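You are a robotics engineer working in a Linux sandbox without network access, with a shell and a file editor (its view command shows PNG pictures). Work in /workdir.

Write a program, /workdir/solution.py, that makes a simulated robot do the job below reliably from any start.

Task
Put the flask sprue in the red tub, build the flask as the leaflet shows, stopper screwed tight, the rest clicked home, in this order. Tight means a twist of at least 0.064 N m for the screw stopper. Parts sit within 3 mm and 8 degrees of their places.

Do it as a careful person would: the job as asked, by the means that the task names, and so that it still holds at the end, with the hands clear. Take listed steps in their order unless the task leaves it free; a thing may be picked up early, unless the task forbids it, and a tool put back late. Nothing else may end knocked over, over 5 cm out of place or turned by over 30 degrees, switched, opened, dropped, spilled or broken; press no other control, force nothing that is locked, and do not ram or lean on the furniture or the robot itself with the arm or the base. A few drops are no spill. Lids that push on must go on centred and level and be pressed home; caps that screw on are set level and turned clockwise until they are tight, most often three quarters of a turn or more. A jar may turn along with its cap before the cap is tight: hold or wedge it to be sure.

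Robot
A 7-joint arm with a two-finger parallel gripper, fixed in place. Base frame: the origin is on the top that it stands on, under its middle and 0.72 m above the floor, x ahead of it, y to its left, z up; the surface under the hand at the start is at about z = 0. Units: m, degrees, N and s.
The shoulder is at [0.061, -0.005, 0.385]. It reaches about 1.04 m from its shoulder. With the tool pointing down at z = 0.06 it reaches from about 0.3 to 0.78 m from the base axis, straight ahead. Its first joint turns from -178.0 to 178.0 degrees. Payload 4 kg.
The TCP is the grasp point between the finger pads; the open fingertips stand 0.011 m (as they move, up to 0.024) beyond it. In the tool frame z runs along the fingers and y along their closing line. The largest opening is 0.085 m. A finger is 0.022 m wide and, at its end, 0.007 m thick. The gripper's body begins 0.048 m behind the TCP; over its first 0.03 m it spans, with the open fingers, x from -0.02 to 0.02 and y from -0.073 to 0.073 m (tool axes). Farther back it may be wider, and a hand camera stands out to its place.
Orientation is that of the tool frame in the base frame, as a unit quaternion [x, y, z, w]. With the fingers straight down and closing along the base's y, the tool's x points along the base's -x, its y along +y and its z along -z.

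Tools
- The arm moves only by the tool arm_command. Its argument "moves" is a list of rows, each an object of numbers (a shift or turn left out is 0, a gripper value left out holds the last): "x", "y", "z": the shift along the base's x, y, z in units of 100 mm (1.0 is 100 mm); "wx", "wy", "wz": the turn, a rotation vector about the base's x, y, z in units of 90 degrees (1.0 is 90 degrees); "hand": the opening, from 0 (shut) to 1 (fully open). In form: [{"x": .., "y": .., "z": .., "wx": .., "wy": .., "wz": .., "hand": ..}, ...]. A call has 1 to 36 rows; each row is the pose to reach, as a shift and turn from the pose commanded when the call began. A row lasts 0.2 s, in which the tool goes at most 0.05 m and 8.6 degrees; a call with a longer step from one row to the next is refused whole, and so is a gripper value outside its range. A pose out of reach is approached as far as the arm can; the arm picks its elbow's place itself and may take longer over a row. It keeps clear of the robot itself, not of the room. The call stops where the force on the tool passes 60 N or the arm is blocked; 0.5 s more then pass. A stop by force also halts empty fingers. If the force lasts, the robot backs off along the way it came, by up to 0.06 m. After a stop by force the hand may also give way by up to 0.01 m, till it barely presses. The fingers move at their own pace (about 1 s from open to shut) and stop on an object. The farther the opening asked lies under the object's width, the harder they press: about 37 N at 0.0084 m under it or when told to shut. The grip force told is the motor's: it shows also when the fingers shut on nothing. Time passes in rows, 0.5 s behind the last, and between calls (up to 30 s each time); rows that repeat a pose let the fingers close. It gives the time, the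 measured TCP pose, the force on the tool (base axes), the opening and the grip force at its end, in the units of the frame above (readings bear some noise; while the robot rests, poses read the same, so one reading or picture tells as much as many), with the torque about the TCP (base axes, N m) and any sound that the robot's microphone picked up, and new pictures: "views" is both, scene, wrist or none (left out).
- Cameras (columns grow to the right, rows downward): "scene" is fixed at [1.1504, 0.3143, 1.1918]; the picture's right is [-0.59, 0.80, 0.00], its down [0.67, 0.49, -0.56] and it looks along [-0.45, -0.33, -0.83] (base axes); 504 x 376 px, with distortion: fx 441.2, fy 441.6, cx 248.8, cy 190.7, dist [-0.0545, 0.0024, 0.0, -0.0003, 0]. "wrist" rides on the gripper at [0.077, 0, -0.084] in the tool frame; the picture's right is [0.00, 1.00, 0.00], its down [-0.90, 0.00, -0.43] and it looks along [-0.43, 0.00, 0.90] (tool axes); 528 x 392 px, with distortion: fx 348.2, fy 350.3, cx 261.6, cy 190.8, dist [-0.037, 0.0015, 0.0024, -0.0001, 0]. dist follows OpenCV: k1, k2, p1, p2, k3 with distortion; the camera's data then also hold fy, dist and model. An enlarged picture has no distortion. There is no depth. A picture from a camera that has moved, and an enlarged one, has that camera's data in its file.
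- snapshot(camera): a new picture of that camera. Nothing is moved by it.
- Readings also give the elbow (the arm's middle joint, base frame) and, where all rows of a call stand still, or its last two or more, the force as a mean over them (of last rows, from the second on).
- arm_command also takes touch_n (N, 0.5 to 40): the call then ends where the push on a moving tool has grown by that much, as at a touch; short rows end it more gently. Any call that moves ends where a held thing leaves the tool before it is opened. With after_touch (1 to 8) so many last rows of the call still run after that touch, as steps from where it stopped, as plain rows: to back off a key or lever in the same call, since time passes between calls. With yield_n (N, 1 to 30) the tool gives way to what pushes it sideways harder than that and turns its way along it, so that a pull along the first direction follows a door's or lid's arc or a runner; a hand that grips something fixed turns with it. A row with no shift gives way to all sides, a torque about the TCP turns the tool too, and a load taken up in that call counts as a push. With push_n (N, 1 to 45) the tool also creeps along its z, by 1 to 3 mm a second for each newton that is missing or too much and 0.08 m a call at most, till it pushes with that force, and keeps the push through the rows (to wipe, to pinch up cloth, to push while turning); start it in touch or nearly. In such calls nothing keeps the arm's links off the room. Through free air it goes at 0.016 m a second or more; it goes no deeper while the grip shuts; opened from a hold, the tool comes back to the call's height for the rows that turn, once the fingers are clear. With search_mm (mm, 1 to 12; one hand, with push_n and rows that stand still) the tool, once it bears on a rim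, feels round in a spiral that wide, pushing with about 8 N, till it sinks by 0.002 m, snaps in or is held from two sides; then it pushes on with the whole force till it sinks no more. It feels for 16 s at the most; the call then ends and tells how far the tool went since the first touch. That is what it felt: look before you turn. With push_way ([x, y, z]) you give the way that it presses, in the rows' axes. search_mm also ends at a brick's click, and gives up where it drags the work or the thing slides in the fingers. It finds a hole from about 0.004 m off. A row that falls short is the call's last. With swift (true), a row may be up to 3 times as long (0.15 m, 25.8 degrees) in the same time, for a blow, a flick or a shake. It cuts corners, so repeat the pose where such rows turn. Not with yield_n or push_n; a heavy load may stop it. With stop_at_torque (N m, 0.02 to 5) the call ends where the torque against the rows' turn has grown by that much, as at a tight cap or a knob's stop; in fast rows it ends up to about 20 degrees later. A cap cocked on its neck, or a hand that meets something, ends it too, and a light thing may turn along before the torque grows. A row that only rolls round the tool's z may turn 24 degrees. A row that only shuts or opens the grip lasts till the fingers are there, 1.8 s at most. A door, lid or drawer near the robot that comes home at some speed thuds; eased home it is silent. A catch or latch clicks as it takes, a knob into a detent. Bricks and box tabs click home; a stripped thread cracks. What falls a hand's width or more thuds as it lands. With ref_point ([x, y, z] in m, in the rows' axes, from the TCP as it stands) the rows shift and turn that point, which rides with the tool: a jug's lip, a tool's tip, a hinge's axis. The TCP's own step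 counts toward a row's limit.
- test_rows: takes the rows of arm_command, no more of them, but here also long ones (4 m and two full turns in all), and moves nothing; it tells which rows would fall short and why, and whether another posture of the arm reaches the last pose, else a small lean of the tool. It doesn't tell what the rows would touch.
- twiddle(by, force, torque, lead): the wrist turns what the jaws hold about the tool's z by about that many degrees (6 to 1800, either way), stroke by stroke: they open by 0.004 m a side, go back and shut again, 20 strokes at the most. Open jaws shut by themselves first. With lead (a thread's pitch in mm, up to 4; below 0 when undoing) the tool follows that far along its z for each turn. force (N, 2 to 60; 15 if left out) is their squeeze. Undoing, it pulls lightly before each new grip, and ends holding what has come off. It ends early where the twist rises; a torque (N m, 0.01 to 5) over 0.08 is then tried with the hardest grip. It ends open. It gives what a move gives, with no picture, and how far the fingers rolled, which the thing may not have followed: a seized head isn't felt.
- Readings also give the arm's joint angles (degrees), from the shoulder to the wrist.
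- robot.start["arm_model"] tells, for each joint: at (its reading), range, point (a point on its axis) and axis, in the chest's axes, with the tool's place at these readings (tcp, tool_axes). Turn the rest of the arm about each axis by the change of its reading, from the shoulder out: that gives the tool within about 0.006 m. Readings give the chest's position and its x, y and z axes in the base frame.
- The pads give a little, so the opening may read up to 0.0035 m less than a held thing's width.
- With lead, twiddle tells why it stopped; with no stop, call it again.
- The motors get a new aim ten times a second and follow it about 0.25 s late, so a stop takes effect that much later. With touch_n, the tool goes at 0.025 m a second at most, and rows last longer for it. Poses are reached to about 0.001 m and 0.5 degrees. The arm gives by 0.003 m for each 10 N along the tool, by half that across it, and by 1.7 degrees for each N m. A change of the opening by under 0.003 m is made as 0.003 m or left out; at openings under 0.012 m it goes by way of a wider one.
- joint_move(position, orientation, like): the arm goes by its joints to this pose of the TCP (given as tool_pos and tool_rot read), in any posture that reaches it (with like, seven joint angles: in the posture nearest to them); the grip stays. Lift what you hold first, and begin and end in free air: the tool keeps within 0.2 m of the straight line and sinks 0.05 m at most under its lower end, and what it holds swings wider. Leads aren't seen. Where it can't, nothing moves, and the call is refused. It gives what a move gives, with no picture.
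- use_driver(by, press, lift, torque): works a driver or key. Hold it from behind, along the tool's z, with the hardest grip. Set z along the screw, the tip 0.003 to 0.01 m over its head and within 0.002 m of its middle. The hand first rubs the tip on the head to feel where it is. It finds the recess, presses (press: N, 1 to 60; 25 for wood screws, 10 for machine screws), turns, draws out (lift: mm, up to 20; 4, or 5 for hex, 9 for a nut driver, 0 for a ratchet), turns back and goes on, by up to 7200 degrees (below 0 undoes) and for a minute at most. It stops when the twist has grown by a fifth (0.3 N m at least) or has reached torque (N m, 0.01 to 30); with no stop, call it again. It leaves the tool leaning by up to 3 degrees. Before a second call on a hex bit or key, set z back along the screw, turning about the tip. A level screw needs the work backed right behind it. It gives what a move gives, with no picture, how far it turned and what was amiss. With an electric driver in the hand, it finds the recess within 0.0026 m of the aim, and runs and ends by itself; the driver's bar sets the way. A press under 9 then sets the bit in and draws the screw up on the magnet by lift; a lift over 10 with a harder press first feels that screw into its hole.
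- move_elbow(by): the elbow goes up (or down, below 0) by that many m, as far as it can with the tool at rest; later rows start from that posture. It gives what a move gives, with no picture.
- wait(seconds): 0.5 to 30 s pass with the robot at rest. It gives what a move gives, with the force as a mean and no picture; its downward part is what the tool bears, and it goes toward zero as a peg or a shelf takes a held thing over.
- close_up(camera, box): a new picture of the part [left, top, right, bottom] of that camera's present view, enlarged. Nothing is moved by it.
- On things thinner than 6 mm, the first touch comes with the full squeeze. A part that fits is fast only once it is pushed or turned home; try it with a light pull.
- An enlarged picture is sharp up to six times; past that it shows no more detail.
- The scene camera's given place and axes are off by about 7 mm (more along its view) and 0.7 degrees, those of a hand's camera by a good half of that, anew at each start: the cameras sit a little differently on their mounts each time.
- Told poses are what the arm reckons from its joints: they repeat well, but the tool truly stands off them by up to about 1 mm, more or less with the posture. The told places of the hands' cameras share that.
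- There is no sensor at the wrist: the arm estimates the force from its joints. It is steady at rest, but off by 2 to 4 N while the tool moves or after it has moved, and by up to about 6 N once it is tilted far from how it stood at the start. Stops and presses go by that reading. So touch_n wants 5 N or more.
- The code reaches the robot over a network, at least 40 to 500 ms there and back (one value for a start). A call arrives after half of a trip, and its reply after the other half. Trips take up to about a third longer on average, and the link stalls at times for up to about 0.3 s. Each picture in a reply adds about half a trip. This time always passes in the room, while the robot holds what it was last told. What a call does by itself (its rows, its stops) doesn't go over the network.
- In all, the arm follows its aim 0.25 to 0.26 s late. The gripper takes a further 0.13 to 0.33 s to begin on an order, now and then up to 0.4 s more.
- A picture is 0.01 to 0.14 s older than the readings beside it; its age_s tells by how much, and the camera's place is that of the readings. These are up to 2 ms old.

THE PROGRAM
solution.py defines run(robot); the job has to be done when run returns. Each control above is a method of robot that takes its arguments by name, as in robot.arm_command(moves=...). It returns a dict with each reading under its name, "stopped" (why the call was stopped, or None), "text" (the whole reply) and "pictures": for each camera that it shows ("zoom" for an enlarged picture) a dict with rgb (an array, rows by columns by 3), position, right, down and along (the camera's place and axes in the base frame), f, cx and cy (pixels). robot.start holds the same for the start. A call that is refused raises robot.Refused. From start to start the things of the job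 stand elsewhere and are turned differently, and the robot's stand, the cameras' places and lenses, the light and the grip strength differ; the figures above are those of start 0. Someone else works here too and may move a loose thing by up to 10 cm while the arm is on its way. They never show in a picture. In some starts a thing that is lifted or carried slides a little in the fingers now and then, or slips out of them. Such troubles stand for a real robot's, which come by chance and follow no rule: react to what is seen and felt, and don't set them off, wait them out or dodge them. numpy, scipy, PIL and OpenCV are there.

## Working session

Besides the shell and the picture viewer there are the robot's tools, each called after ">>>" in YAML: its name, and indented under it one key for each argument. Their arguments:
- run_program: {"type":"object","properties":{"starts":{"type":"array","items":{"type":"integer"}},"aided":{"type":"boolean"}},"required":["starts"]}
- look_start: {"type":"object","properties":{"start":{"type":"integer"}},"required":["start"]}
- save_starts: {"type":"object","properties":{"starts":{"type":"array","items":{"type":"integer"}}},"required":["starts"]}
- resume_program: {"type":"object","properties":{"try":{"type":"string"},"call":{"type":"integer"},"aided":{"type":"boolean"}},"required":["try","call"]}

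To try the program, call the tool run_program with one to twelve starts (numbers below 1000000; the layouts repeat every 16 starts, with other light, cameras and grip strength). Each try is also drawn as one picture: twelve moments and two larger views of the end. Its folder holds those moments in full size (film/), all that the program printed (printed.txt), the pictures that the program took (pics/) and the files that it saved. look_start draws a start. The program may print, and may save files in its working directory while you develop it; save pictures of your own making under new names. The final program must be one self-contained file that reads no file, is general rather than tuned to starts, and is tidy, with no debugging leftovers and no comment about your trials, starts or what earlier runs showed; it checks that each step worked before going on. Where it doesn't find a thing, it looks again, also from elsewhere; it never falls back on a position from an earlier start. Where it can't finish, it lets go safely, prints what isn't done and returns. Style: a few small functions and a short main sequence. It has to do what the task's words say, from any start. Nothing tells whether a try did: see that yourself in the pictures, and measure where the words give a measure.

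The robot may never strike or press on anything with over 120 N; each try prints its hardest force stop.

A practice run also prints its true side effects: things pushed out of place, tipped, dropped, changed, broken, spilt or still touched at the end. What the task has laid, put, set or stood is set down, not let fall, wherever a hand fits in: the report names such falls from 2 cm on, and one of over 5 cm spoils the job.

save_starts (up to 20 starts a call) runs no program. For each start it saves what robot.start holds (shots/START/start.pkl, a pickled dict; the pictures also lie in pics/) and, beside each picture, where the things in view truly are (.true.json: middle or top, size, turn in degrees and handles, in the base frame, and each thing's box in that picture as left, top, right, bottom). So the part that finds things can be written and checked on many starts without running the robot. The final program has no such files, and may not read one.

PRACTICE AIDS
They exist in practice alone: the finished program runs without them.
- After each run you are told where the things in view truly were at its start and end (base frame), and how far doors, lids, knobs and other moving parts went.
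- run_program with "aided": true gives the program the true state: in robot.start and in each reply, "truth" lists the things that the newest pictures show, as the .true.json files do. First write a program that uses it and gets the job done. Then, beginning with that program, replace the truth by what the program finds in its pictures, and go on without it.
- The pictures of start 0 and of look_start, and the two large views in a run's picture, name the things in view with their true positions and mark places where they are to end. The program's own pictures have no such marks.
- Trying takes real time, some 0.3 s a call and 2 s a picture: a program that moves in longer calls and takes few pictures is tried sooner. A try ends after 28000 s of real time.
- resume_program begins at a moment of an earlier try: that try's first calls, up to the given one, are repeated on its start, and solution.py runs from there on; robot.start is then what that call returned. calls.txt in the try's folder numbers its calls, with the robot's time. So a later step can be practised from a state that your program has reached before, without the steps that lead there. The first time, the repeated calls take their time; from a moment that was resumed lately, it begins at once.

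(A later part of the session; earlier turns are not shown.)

```bash
cd /workdir && ls && wc -l src/*.py && cat src/00_head.py src/10_geom.py src/20_arm.py src/30_plan.py
```

```text
build.sh
dev
pics
runs
shots
solution.py
src
start0
tmp
   98 src/00_head.py
  122 src/10_geom.py
   86 src/20_arm.py
  202 src/30_plan.py
  193 src/40_see.py
  186 src/45_find.py
  265 src/50_handle.py
  330 src/60_job.py
 1482 total
"""Take the sprue out of the flask's shell, put it in the tub and build the flask on its fixture."""
import contextlib
import itertools
import re
from dataclasses import dataclass

import cv2
import numpy as np
from scipy.optimize import least_squares
from scipy.spatial.transform import Rotation


class Trouble(Exception):
    """A step did not work."""


# ---------------------------------------------------------------- the parts

# Ranges of brightness, redness and blueness, counted from those of the table.
COLOURS = {
    "wood": [(-0.9, 0.45), (-0.07, 0.08), (-0.11, 0.08)],
    "red": [(-1.6, 0.2), (0.33, 0.9), (-0.06, 0.25)],
    "orange": [(-0.6, 0.6), (0.12, 0.5), (-0.5, -0.02)],
    "yellow": [(-2.2, 0.8), (-0.15, 0.14), (-1.6, -0.22)],
    "teal": [(-1.0, 0.55), (-0.9, -0.27), (0.1, 0.35)],
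    "mint": [(-0.1, 0.9), (-0.7, -0.27), (0.1, 0.35)],
    "white": [(0.3, 1.2), (-0.25, -0.08), (-0.02, 0.3)],
    "paper": [(-0.5, 0.8), (-0.22, -0.09), (0.04, 0.25)],
    "black": [(-2.5, -0.15), (-0.24, -0.08), (0.1, 0.3)],
    "steel": [(-2.5, 1.2), (-0.25, -0.1), (0.12, 0.3)],
}


@dataclass
class Part:
    """A turned part. Its section is in mm; entry, release and seat count from the table, all else from its underside."""
    colour: str
    section: list
    width: float            # across the place where it is gripped
    tip: float              # height of the fingertips in that grip
    entry: float = 0.0      # where it first meets the flask
    seat: float = 0.0       # where it is home
    release: float = 0.0    # where it is let go, if the fingers cannot follow it home
    aside: float = 0.0      # from its axis to the grip, if it is taken by its wall
    play: float = 0.014     # how much wider the hand opens round it
    snap: float = 0.0       # the push that clicks it home
    press: float = None     # the opening at which the fingertips bear on its top
    rests: tuple = (0,)     # the tilts in which it can come to rest after a fall
    leans: tuple = (45, 55, 35, 90, 105, 120)   # the angles from its axis at which the hand may take it when it lies
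    rolls: tuple = (0,)                         # and how far round that axis from straight above
    yaws: tuple = tuple(range(0, 360, 15))      # the ways round that the hand may take it when it stands

    def __post_init__(self):
        self.section = np.array(self.section) / 1000
        self.radius, self.height = self.section.max(axis=0)
        self.shoulder = self.section[self.section[:, 0] == self.radius, 1].max()
        self.sharp = 0.07 if self.height > 0.18 else 0.12
        self.release, self.opening = self.release or self.seat, min(self.width + self.play, 0.085)


PARTS = {
    "sprue": Part("mint", [(0, 0), (3.7, 0), (3.7, 63), (0, 63)], width=0.008, tip=0.0205, rests=(90,),
                  leans=(90, 75, 105, 60, 120, 45, 135)),
    "foot": Part("teal", [(0, 0), (49, 0), (49, 8), (43.2, 8), (43.2, 20), (41.4, 20), (41.4, 4), (24.2, 4),
                          (24.2, 14.2), (21.8, 14.2), (21.8, 4), (0, 4)],
                 width=0.0042, tip=0.0097, entry=0.013, seat=0.006, aside=0.0422, play=0.01),
    "cushion": Part("red", [(0, 3), (12, 3), (13, 0), (19, 0), (20.5, 1.5), (20.5, 18.5), (19, 20), (13, 20), (12, 17), (0, 17)],
                    width=0.041, tip=0.006, entry=0.0205, seat=0.010, release=0.0145, press=0.022, rests=(0, 90)),
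    "liner": Part("steel", [(0, 0), (39, 0), (39, 131), (37, 141), (33, 149), (27.2, 155.3), (19, 155.3), (19, 169),
                            (16.2, 169), (14.8, 167.5), (14.8, 156), (36, 130), (36, 10), (0, 10)],
                  width=0.038, tip=0.157, entry=0.031, seat=0.0225, rests=(0, 90), leans=(80, 85, 90, 75), rolls=(0, 20, 40, 52)),
    "collar": Part("black", [(19.4, 0), (27, 0), (27, 10), (19.4, 10)],
                   width=0.0105, tip=0.002, entry=0.1915, seat=0.178, release=0.1895, aside=0.0217, play=0.01, press=0.042),
    "strainer": Part("yellow", [(0, 0), (14.4, 0), (14.4, 30), (19.1, 30), (19.1, 36), (18.2, 37), (13, 37), (13, 2), (0, 2)],
                     width=0.038, tip=0.023, entry=0.1915, seat=0.1615, release=0.166, press=0.022, rests=(0, 81, 180)),
    "shell": Part("mint", [(45, 0), (48, 0), (48, 138), (46.3, 150), (43.2, 160), (39, 170), (34.4, 178.5), (31, 178.5),
                           (31, 185), (29.5, 186.5), (25.5, 186.5), (25.5, 195), (24.2, 195), (22.3, 192.5), (22.3, 185.5),
                           (20.6, 185), (20.6, 179), (31, 174), (45, 138)],
                  width=0.0515, tip=0.1875, entry=0.199, seat=0.014, snap=26.0, press=0.042, rests=(0, 90),
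                  leans=(80, 85, 90, 75), rolls=(0, 20, 40, 52), yaws=(60, 75, 90, 105, 120, 240, 255, 270, 285, 300)),
    "gasket": Part("white", [(16.4, 0), (22, 0), (22, 8), (16.4, 8)],
                   width=0.0092, tip=0.0013, entry=0.209, seat=0.199, release=0.2077, aside=0.0174, play=0.008, snap=30.0, press=0.021),
    "stopper": Part("white", [(0, 0), (16, 0), (16, 11), (21, 11), (21, 25), (12.4, 25), (11.4, 24), (11.4, 20), (7, 20),
                              (7, 10), (0, 10)],
                    width=0.042, tip=0.006, entry=0.209, seat=0.2005, release=0.2065, rests=(0, 90, 180)),
    "spring": Part("steel", [(4.2, 0), (6.6, 0), (6.6, 20), (4.2, 20)],
                   width=0.013, tip=0.009, entry=0.226, seat=0.211, release=0.2165, rests=(0, 90)),
    "button": Part("orange", [(0, 11), (7.3, 11), (7.3, 0), (11, 0), (11, 15), (10, 16), (0, 16)],
                   width=0.022, tip=0.007, entry=0.231, seat=0.220, snap=15.0, press=0.0, rests=(0, 90, 180)),
    "inner cup": Part("teal", [(0, 28), (22.7, 28), (22.7, 0), (25, 0), (25, 28.2), (23.2, 30), (0, 30)],
                      width=0.050, tip=0.004, entry=0.236, seat=0.209, press=0.0, rests=(0, 90, 180)),
    "cup": Part("white", [(0, 50), (26.6, 50), (26.6, 38), (32.4, 22), (32.4, 0), (34.6, 0), (34.6, 22), (28.8, 38), (28.8, 50),
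                          (27.1, 52), (0, 52)],
                width=0.069, tip=0.004, entry=0.239, seat=0.194, release=0.195, snap=15.0, press=0.0, rests=(0, 102, 180)),
}
ORDER = list(PARTS)[1:]


# ---------------------------------------------------------------- geometry

UP = np.array([0.0, 0.0, 1.0])
SHOULDER = np.array([0.06, 0.0, 0.385])
UPPER_ARM, FOREARM, HAND = 0.4208, 0.3143, 0.3095
CAMERA_AT = np.array([0.077, 0.0, -0.0845])
CAMERA_AXES = np.array([[0.0, -0.903, -0.43], [1.0, 0.0, 0.0], [0.0, -0.43, 0.903]])


def turn(axis, degrees):
    axis = np.asarray(axis, float)
    return Rotation.from_rotvec(axis / np.linalg.norm(axis) * np.radians(degrees)).as_matrix()


def heading(degrees):
    return np.array([np.cos(np.radians(degrees)), np.sin(np.radians(degrees)), 0.0])


def bearing(vector):
    return np.degrees(np.arctan2(vector[1], vector[0]))


def wrap(degrees):
    return (degrees + 180.0) % 360.0 - 180.0


def attitude(yaw, lean=0.0):
    """Tool axes with a level closing line, the camera towards yaw and the fingers leaning that way."""
    out, s, c = heading(yaw), np.sin(np.radians(lean)), np.cos(np.radians(lean))
    return np.column_stack([c * out + s * UP, [out[1], -out[0], 0.0], s * out - c * UP])


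def yaw_and_lean(axes):
    yaw = bearing(axes[:, 1]) + 90.0
    return yaw, np.degrees(np.arctan2(axes[:, 2] @ heading(yaw), -axes[2, 2]))


class Thing:
    """Where a thing is: the middle of its underside and its axes. Tilted by 90 degrees, its top points along its yaw."""

    def __init__(self, at, yaw=0.0, tilt=0.0, spin=0.0, axes=None):
        self.at = np.array(at, float)
        self.axes = turn(UP, yaw) @ turn([0, 1, 0], tilt) @ turn(UP, spin) if axes is None else axes
        self.upright, self.lying = self.axes[2, 2] > 0.7, abs(self.axes[2, 2]) <= 0.7
        self.yaw = bearing(self.axes[:, 2 if self.lying else 0])

    def point(self, height):
        return self.at + height * self.axes[:, 2]

    def seen_from(self, position, axes):
        return Thing(axes.T @ (self.at - position), axes=axes.T @ self.axes)

    def carried_to(self, position, axes):
        return Thing(position + axes @ self.at, axes=axes @ self.axes)


def resting(part, spot, axes):
    """The part as it rests with these axes, its middle over the spot."""
    depth = part.section @ [np.hypot(*axes[2, :2]), -axes[2, 2]]
    return Thing(spot - part.height / 2 * axes[:, 2] * [1, 1, 0] + depth.max() * UP, axes=axes)


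def carrying(hold, place):
    """The tool pose at which a thing, held so, is at this place."""
    axes = place.axes @ hold.axes.T
    return place.at - axes @ hold.at, axes


def fingertip(opening):
    """How far the fingertips stand beyond the TCP at this opening."""
    return np.sqrt(0.0575 ** 2 - (opening / 2 - 0.0057) ** 2) - 0.0328


def posture(position, axes, like=(0.0,) * 7):
    """The joint angles for this tool pose with the elbow up and the wrist turned most like that."""
    arm = position - HAND * axes[:, 2] - SHOULDER
    span = np.linalg.norm(arm)
    bend = np.arccos(np.clip((span ** 2 - UPPER_ARM ** 2 - FOREARM ** 2) / (2 * UPPER_ARM * FOREARM), -1.0, 1.0))
    lift = np.arccos(arm[2] / span) - np.arctan2(FOREARM * np.sin(bend), UPPER_ARM + FOREARM * np.cos(bend))
    local = attitude(bearing(arm), 180.0 - np.degrees(lift + bend)).T @ axes
    wrists = [np.degrees([np.arctan2(side * local[1, 2], -side * local[0, 2]),
                          side * np.arccos(np.clip(local[2, 2], -1.0, 1.0)),
                          np.arctan2(side * local[2, 1], side * local[2, 0])]) for side in (1, -1)]
    wrist = min(wrists, key=lambda angles: abs(angles[0] - like[4]))
    return np.r_[bearing(arm), np.degrees(lift), 0.0, np.degrees(bend), wrist]


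def stance(joints):
    """Tool position, tool axes, elbow and wrist at these joint angles."""
    angles = np.radians(joints) * [1, 1, -1, 1, -1, 1, -1]
    axes, points = np.eye(3), [SHOULDER]
    for length, pair in zip((UPPER_ARM, FOREARM, HAND), angles[:6].reshape(3, 2)):
        axes = axes @ Rotation.from_euler("ZY", pair).as_matrix()
        points.append(points[-1] + length * axes[:, 2])
    return points[3], axes @ turn(UP, 180.0 - joints[6]), points[1], points[2]


def within_reach(position, axes):
    """The nearest position on the same level at which the wrist is neither too far nor too near."""
    arm = position - HAND * axes[:, 2] - SHOULDER
    least, most = np.sqrt(np.maximum(np.array([0.272, 0.724]) ** 2 - arm[2] ** 2, 0.01))
    out = np.hypot(arm[0], arm[1])
    return position + heading(bearing(arm)) * (np.clip(out, least, most) - out)


def supple(position, axes, margin=0.0):
    """Whether the wrist's joints stay clear of their ends at this pose."""
    return (np.abs(posture(position, axes)[4:]) < np.array([170.0, 114.0, 170.0]) - margin).all()


def reachable(position, axes):
    """Whether the tool can take this pose and rise from it."""
    return all(np.allclose(within_reach(p, axes), p) and supple(p, axes, [20, 3, 3]) for p in (position, position + 0.06 * UP))


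def line(start, end, step):
    """The poses from one pose to another, close enough together to be the rows of a move."""
    shift, spin = end[0] - start[0], Rotation.from_matrix(end[1] @ start[1].T).as_rotvec()
    count = int(max(np.linalg.norm(shift) / step, np.degrees(np.linalg.norm(spin)) / 7.5)) + 1
    return [(start[0] + shift * k, Rotation.from_rotvec(spin * k).as_matrix() @ start[1]) for k in np.arange(1, count + 1) / count]


# ---------------------------------------------------------------- the arm

class Arm:
    """The robot's controls in metres and tool axes, with the latest readings and sounds."""

    def __init__(self, robot):
        self.robot, self.heard, self.mount, self.lens = robot, [], np.zeros(6), robot.start["pictures"]["wrist"]
        self.holding, self.hold, self.asked, self.wood = None, None, 0.085, None
        self.read(robot.start)

    def read(self, reply):
        self.position = np.array(reply["tool_pos"])
        self.axes = Rotation.from_quat(reply["tool_rot"]).as_matrix()
        self.force = np.array(reply["wrist_force"])
        self.opening, self.squeeze, self.joints = reply["grip_width"], reply["finger_force"], reply["joint angles"]
        self.stopped = reply["stopped"] or ("out of reach" if "out of reach" in reply["text"] else None)
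        self.heard += re.findall(r"heard: (.*)", reply["text"])
        return reply

    def follow(self, poses, opening=None, step=0.04, **options):
        """Pass through the poses along straight lines. False if the arm was stopped on the way."""
        self.asked = self.asked if opening is None else opening
        poses = [pose for leg in zip([(self.position, self.axes), *poses], poses) for pose in line(*leg, step)]
        for first in range(0, len(poses), 36):
            rows = []
            for position, axes in poses[first:first + 36]:
                spin = Rotation.from_matrix(axes @ self.axes.T).as_rotvec(degrees=True)
                numbers = np.r_[(position - self.position) * 10, spin / 90].tolist()
                rows.append(dict(zip(("x", "y", "z", "wx", "wy", "wz"), numbers)))
                if opening is not None:
                    rows[-1]["hand"] = float(np.clip(opening / 0.085, 0.0, 1.0))
            self.read(self.robot.arm_command(moves=rows, **options))
            if self.stopped:
                return False
        return True

    def move(self, position, axes=None, step=0.03, **options):
        return self.follow([(position, self.axes if axes is None else axes)], step=step, **options)

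    def settle(self, position, axes):
        """Go there, then make up for what the arm fell short."""
        return self.move(position, axes) and self.move(position, axes)

    def rise(self, by, **options):
        return self.move(self.position + by * UP, **options)

    def grip(self, opening):
        self.follow([(self.position, self.axes)], opening=opening)

    def gripping(self):
        return self.opening > self.asked + 0.002

    def has_heard(self, sound):
        return any(sound in sounds for sounds in self.heard)

    def push(self, force, rows=6, **options):
        """Press straight down with this force."""
        self.follow([(self.position, self.axes)] * rows, push_n=force, push_way=[0, 0, -1], **options)

    def swing(self, goal):
        """Go to this posture by the joints, in short legs, so that the elbow stays up."""
        way = np.abs(goal - self.joints)
        there = way.max() < 12 and np.linalg.norm(stance(goal)[0] - self.position) < 0.01
        for joints in () if there else np.linspace(self.joints, goal, int(way[:6].max() / 50) + 2)[1:]:
            position, axes = stance(joints)[:2]
            try:
                self.read(self.robot.joint_move(position=position.tolist(), like=joints.tolist(),
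                                                orientation=Rotation.from_matrix(axes).as_quat().tolist()))
            except self.robot.Refused:
                self.move(position, axes)
            if self.stopped:
                return False
        return True

    def look(self, at=None, size=0.0):
        """A picture from the hand's camera, enlarged to show a ball of this size round that point."""
        rows, across = self.lens["rgb"].shape[:2]
        box = np.array([0, 0, across, rows])
        if at is not None:
            seen = (at - self.position - self.axes @ CAMERA_AT) @ self.axes @ CAMERA_AXES
            half = np.clip(self.lens["f"] * size / 2 / seen[2] / rows, 0.085, 0.5) * box[2:]
            middle = np.clip(seen[:2] / seen[2] * self.lens["f"] + box[2:] / 2, half, box[2:] - half)
            box = np.r_[middle - half, middle + half].astype(int)
        return View(self.robot.close_up(camera="wrist", box=box.tolist())["pictures"]["zoom"], self)


# ---------------------------------------------------------------- room to move

ENOUGH = 0.005
STAND = [(0.06, 0.0, 0.055, 0.42), (-0.07, 0.165, 0.04, 2.0), (0.0, 0.0, 0.125, 0.06)]
PLATE_MIDDLE, PLATE_HALF = np.array([0.01, 0.042, 0.0]), np.array([0.111, 0.173, 0.103])


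def columns(name, thing):
    """Upright cylinders (x, y, radius, top) that cover the thing; with the leaflet, the wall behind it too."""
    if name == "leaflet":
        spots = [(-0.019 - back, b, 0.022, min(0.028 + 2 * back, 0.27))
                 for back in [*np.linspace(0, 0.121, 11), 0.15, 0.17] for b in np.linspace(-0.193, 0.193, 17)]
        spots += [(-0.24, b, 0.04, 2.0) for b in np.linspace(-0.7, 0.7, 29)]
    elif name == "tub":
        spots = [(a, b, 0.013, 0.046) for a in np.linspace(-0.047, 0.047, 7) for b in np.linspace(-0.047, 0.047, 7)]
    elif name == "fixture":
        spots = [(a, b, 0.012, 0.0105 if min(abs(a), abs(b)) > 0.05 else 0.006)
                 for a in np.linspace(-0.055, 0.055, 8) for b in np.linspace(-0.055, 0.055, 8)] + [(0, 0, 0.056, 0.013)]
    elif name == "shell" and thing.lying:
        spots = ([(a, b, 0.025, 0.097) for a in np.linspace(0.018, 0.135, 7) for b in (-0.024, 0.024)]
                 + [(0.15, 0, 0.042, 0.09), (0.172, 0, 0.03, 0.078)]
                 + [(a, 0, 0.007, 0.053) for a in np.linspace(0.2, 0.245, 6)]
                 + [(a, b, 0.015, 0.04) for a in np.linspace(0.055, 0.13, 5) for b in (-0.066, 0.066)])
    elif thing.lying:
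        part = PARTS[name]
        spots = [(a, 0, part.radius, 2 * part.radius) for a in np.linspace(0.1, 0.9, 5) * part.height]
    elif name == "shell":
        spots = [(0, 0, 0.049, 0.17), (0, 0, 0.038, 0.187), (0, 0, 0.03, 0.195), (0, 0, 0.006, 0.248),
                 (0.06, 0, 0.012, 0.143), (0.078, 0, 0.012, 0.143)]
    elif name == "foot":
        spots = [(0, 0, 0.049, 0.008), (0, 0, 0.0242, 0.0142)] + [(*0.0423 * heading(angle)[:2], 0.002, 0.02) for angle in range(0, 360, 12)]
    elif name == "liner":
        spots = [(0, 0, 0.039, 0.156), (0, 0, 0.02, 0.169)]
    else:
        spots = [(0, 0, PARTS[name].radius, PARTS[name].height)]
    ahead, left, base = heading(thing.yaw), heading(thing.yaw + 90), thing.at[2] * thing.upright
    return [(*(thing.at + a * ahead + b * left)[:2], radius, base + top) for a, b, radius, top in spots]


def obstacles(things, but=()):
    return np.array(STAND + [c for name, thing in things.items() if name not in but for c in columns(name, thing)])


def hand_balls(opening):
    """Balls (x, y, z, radius) in the tool frame that cover the fingers, the gripper, the cameras and the wrist."""
    tip, half = fingertip(opening), opening / 2
    finger = [(half + 0.006, tip - back, 0.0065) for back in (0.006, 0.016, 0.027)]
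    finger += [(half + 0.017, tip - 0.047, 0.012), (0.034 + 0.62 * half, -0.052, 0.013), (0.048 + 0.25 * half, -0.075, 0.013)]
    balls = [(x, side * y, z, radius) for y, z, radius in finger for x in (-0.006, 0.006) for side in (-1, 1)]
    balls += [(0, y, -0.07, 0.021) for y in (-0.018, 0.018)] + [(0.06, y, -0.148, 0.026) for y in (-0.022, 0.022)]
    balls += [(-0.044, 0, -0.102, 0.02), (0.084, 0, -0.095, 0.02), (0, 0, -0.125, 0.04)]
    return np.array(balls + [(0, 0, z, 0.045) for z in (-0.17, -0.215, -0.26, -0.31)])


def gap(balls, blocks):
    """The least distance from the balls to the cylinders and to the plate of the robot's stand."""
    across = np.hypot(balls[:, None, 0] - blocks[:, 0], balls[:, None, 1] - blocks[:, 1]) - blocks[:, 2]
    plate = (np.abs(balls[:, :3] - PLATE_MIDDLE) - PLATE_HALF).max(axis=1)
    return (np.c_[np.maximum(across, balls[:, None, 2] - blocks[:, 3]), plate] - balls[:, 3:]).min()


def room(position, axes, opening, blocks):
    """How far hand and forearm stay from the obstacles, and all but the fingers from the table."""
    elbow, wrist = stance(posture(position, axes))[2:]
    balls = hand_balls(opening)
    balls[:, :3] = position + balls[:, :3] @ axes.T
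    balls = np.vstack([balls, np.c_[np.linspace(wrist, elbow, 6), np.full(6, 0.048)]])
    return min(gap(balls, blocks), (balls[12:, 2] - balls[12:, 3]).min())


def climb(position, axes, height):
    """Poses straight up to this height, drawn in where the arm is too short, as far as the wrist can follow."""
    levels = np.linspace(position[2], height, int(abs(height - position[2]) / 0.035) + 2)
    poses = [(within_reach(np.r_[position[:2], z], axes), axes) for z in levels]
    return poses[:1] + list(itertools.takewhile(lambda pose: supple(*pose), poses[1:]))


def chord(start, end, height):
    """Postures in short legs from one to the other, with the tool on a straight line at this height as far as the arm allows."""
    def miss(arm, wrist, aim):
        return (stance(np.r_[arm[:2], 0.0, arm[2], wrist])[0] - SHOULDER - aim) * [1, 1, 3]

    count, postures = int(np.abs(end - start)[:6].max() / 45) + 2, []
    first, last = (stance(joints)[0] - SHOULDER for joints in (start, end))
    for joints, aim, swing in zip(*(np.linspace(*pair, count) for pair in ((start, end), (first, last), (bearing(first), bearing(last))))):
        out = max(np.hypot(*aim[:2]), min(np.hypot(*first[:2]), np.hypot(*last[:2]), 0.35))
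        aim = out * heading(swing) + max(aim[2], height - SHOULDER[2]) * UP
        low, high = np.array([-175.0, min(start[1], end[1], 0.0), 10.0]), np.array([175.0, 120.0, 138.0])
        joints[[0, 1, 3]] = least_squares(miss, np.clip(joints[[0, 1, 3]], low, high), bounds=(low, high), args=(joints[4:], aim),
                                          x_scale=100.0, xtol=1e-3).x
        postures.append(joints)
    return postures


def travel(arm, position, axes, blocks, opening=None):
    """Rise, swing over everything and come down at the pose."""
    widest, load = max(arm.opening, opening or 0.0), load_balls(arm.holding, arm.hold)

    def clearance(at, turned):
        balls = np.c_[at + load[:, :3] @ turned.T, load[:, 3]]
        return min((balls[:, 2] - balls[:, 3]).min(), gap(balls, blocks), room(at, turned, widest, blocks), 0.02)

    best = -np.inf
    for height in np.arange(min(max(arm.position[2], position[2]), 0.55), 0.6, 0.02):
        ways = climb(arm.position, arm.axes, height), climb(position, axes, height)[::-1]
        ends = posture(*ways[0][-1], arm.joints), posture(*ways[1][0])
        over = [ends[0], *chord(*ends, height), ends[1]]
        least = min(clearance(*stance(joints)[:2]) for leg in zip(over[1:-2], over[2:-1]) for joints in np.linspace(*leg, 10))
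        if least > best + 0.002:
            best, (up, down), postures = least, ways, over
        if best > 0.0175:
            break
    if best < min(clearance(*up[-1]), 0.0) - 0.002:
        raise Trouble("there is no free way for the arm")
    if not (arm.follow(up[1:]) and all(map(arm.swing, postures)) and arm.follow(down, None if arm.holding else opening)):
        raise Trouble(f"the arm was stopped on its way: {arm.stopped}")


def load_balls(name, hold):
    """Balls in the tool frame that cover what the hand holds."""
    if name not in ORDER:
        return np.array([[0.0, 0.0, 0.01, 0.035 if name else 0.015]])
    part = PARTS[name]
    balls = [(*hold.point(height), part.radius) for height in np.linspace(part.radius, max(part.radius, part.tip), 4)]
    return np.array(balls + ([(*hold.point(0.09), 0.088)] if name == "shell" else []))


def grip_pose(part, thing, yaw, lean):
    """Where the tool stands when it holds the part. Yaw and lean count in the part's own axes, turned over if it is upside down."""
    axes, side, tip = attitude(yaw, lean), 1.0 if lean >= 0 else -1.0, part.tip
    beyond = np.interp(abs(lean), [0, 45, 65, 80], [-0.011, -0.001, 0.004, 0.013])
    if not thing.upright:
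        if not thing.lying:
            thing, tip = Thing(thing.point(part.height)), part.height - part.shoulder - 0.005
        deepest = max(part.radius - 0.002, 0.6 * part.radius + 0.002)
        short = max(beyond + 0.022 * max(-axes[2, 2], 0.0) - deepest, 0.0)
        beyond, tip = beyond - short, max(tip + 1.4 * short * axes[2, 2], 0.002)
    position = tip * UP + side * beyond * heading(yaw) + axes @ [side * 0.011, part.aside, -fingertip(part.width)]
    return thing.at + thing.axes @ position, thing.axes @ axes


def ease(pose, opening, blocks):
    """The room round the hand, as far as it matters, less a little for a twisted wrist."""
    if not reachable(*pose):
        return -1.0
    return min(room(*pose, opening, blocks), 0.018) - 1e-5 * np.abs(posture(*pose)[4::2]).sum()


def vantage(spot, distance, blocks, yaws=range(0, 360, 30)):
    """The easiest and most upright pose from which the open fingers point at the spot from this far."""
    attitudes = [attitude(yaw, lean) for lean in (0, 20, -20, 40, -40, 60) for yaw in yaws]
    return max(((spot - distance * axes[:, 2], axes) for axes in attitudes), key=lambda pose: ease(pose, 0.085, blocks) - 0.01 * pose[1][2, 2])


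def best_grip(part, places, blocks, lean=0, roll=0):
    """The easiest grip with this lean that suits all these places, as (ease, yaw, lean)."""
    yaws = [bearing(-places[0].axes[2]) + 180 * (lean < 0) + by for by in {roll, -roll}] if places[0].lying else part.yaws
    return max((min(ease(grip_pose(part, place, yaw, lean), part.opening, blocks) for place in places), yaw, lean) for yaw in yaws)


def grips(name, thing, blocks):
    """The grips (ease, yaw, lean) that leave room for the hand: the roomy ones with the best lean first."""
    part = PARTS[name]
    ways = itertools.product([0], range(0, 66, 10)) if thing.upright else itertools.product(part.rolls, part.leans)
    found = [grip for roll, size in ways
             for grip in sorted((best_grip(part, [thing], blocks, lean, roll) for lean in {size, -size}), reverse=True)]
    return sorted((grip for grip in found if grip[0] > 0.001), key=lambda grip: -min(grip[0], ENOUGH))


def best_turn(part, hold, spot, blocks):
    """The easiest way to have the held part stand at this spot, as (ease, place).

    A short part that is not held from above can only be laid down, such that the hand can take it again from its top.
    """
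    def free(place):
        again = max(best_grip(part, [place], blocks, lean)[0] for lean in (45, -45)) if place.lying else 1.0
        return min(ease(carrying(hold, place), part.opening, blocks), again), place

    across, along = hold.axes[::2, 2]
    axes = attitude(0, np.degrees(np.arctan(along / across))) @ hold.axes if along > -0.3 and part.height < 0.1 else np.eye(3)
    return max((free(resting(part, spot, turn(UP, yaw) @ axes)) for yaw in range(0, 360, 15)), key=lambda pair: pair[0])


def free_place(name, hold, table, blocks, near):
    """A roomy place on the table, near these points, where the held part can be set down and taken again; or None."""
    part, grid = PARTS[name], level_grid((0.12, -0.7), (0.8, 0.7), cell=0.015).reshape(-1, 3)
    spots = np.array([spot for spot in grid
                      if 0.3 < np.linalg.norm((spot - SHOULDER)[:2]) < 0.66 and inside(table, spot) > part.radius + 0.03])
    wide = blocks[:, 2] + 0.03 * (blocks[:, 3] > 0.08) + 0.04 * (name == "shell") * (blocks[:, 3] > 0.03)
    gaps = (np.linalg.norm(spots[:, None, :2] - blocks[:, :2], axis=2) - wide).min(axis=1) - part.radius
    merit = np.minimum(gaps, 0.035) - 0.02 * sum(np.linalg.norm(spots - point, axis=1) for point in near)
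    best = 0.0, None
    for index in [index for index in np.argsort(-merit) if gaps[index] > 0.008][:80]:
        free, place = best_turn(part, hold, spots[index], blocks)
        if place.upright:
            free = min(free, best_grip(part, [place], blocks)[0] - ENOUGH / 2)
        best = (free, place) if free > best[0] + 0.001 else best
        if free > 1.4 * ENOUGH:
            break
    return best[1]
```

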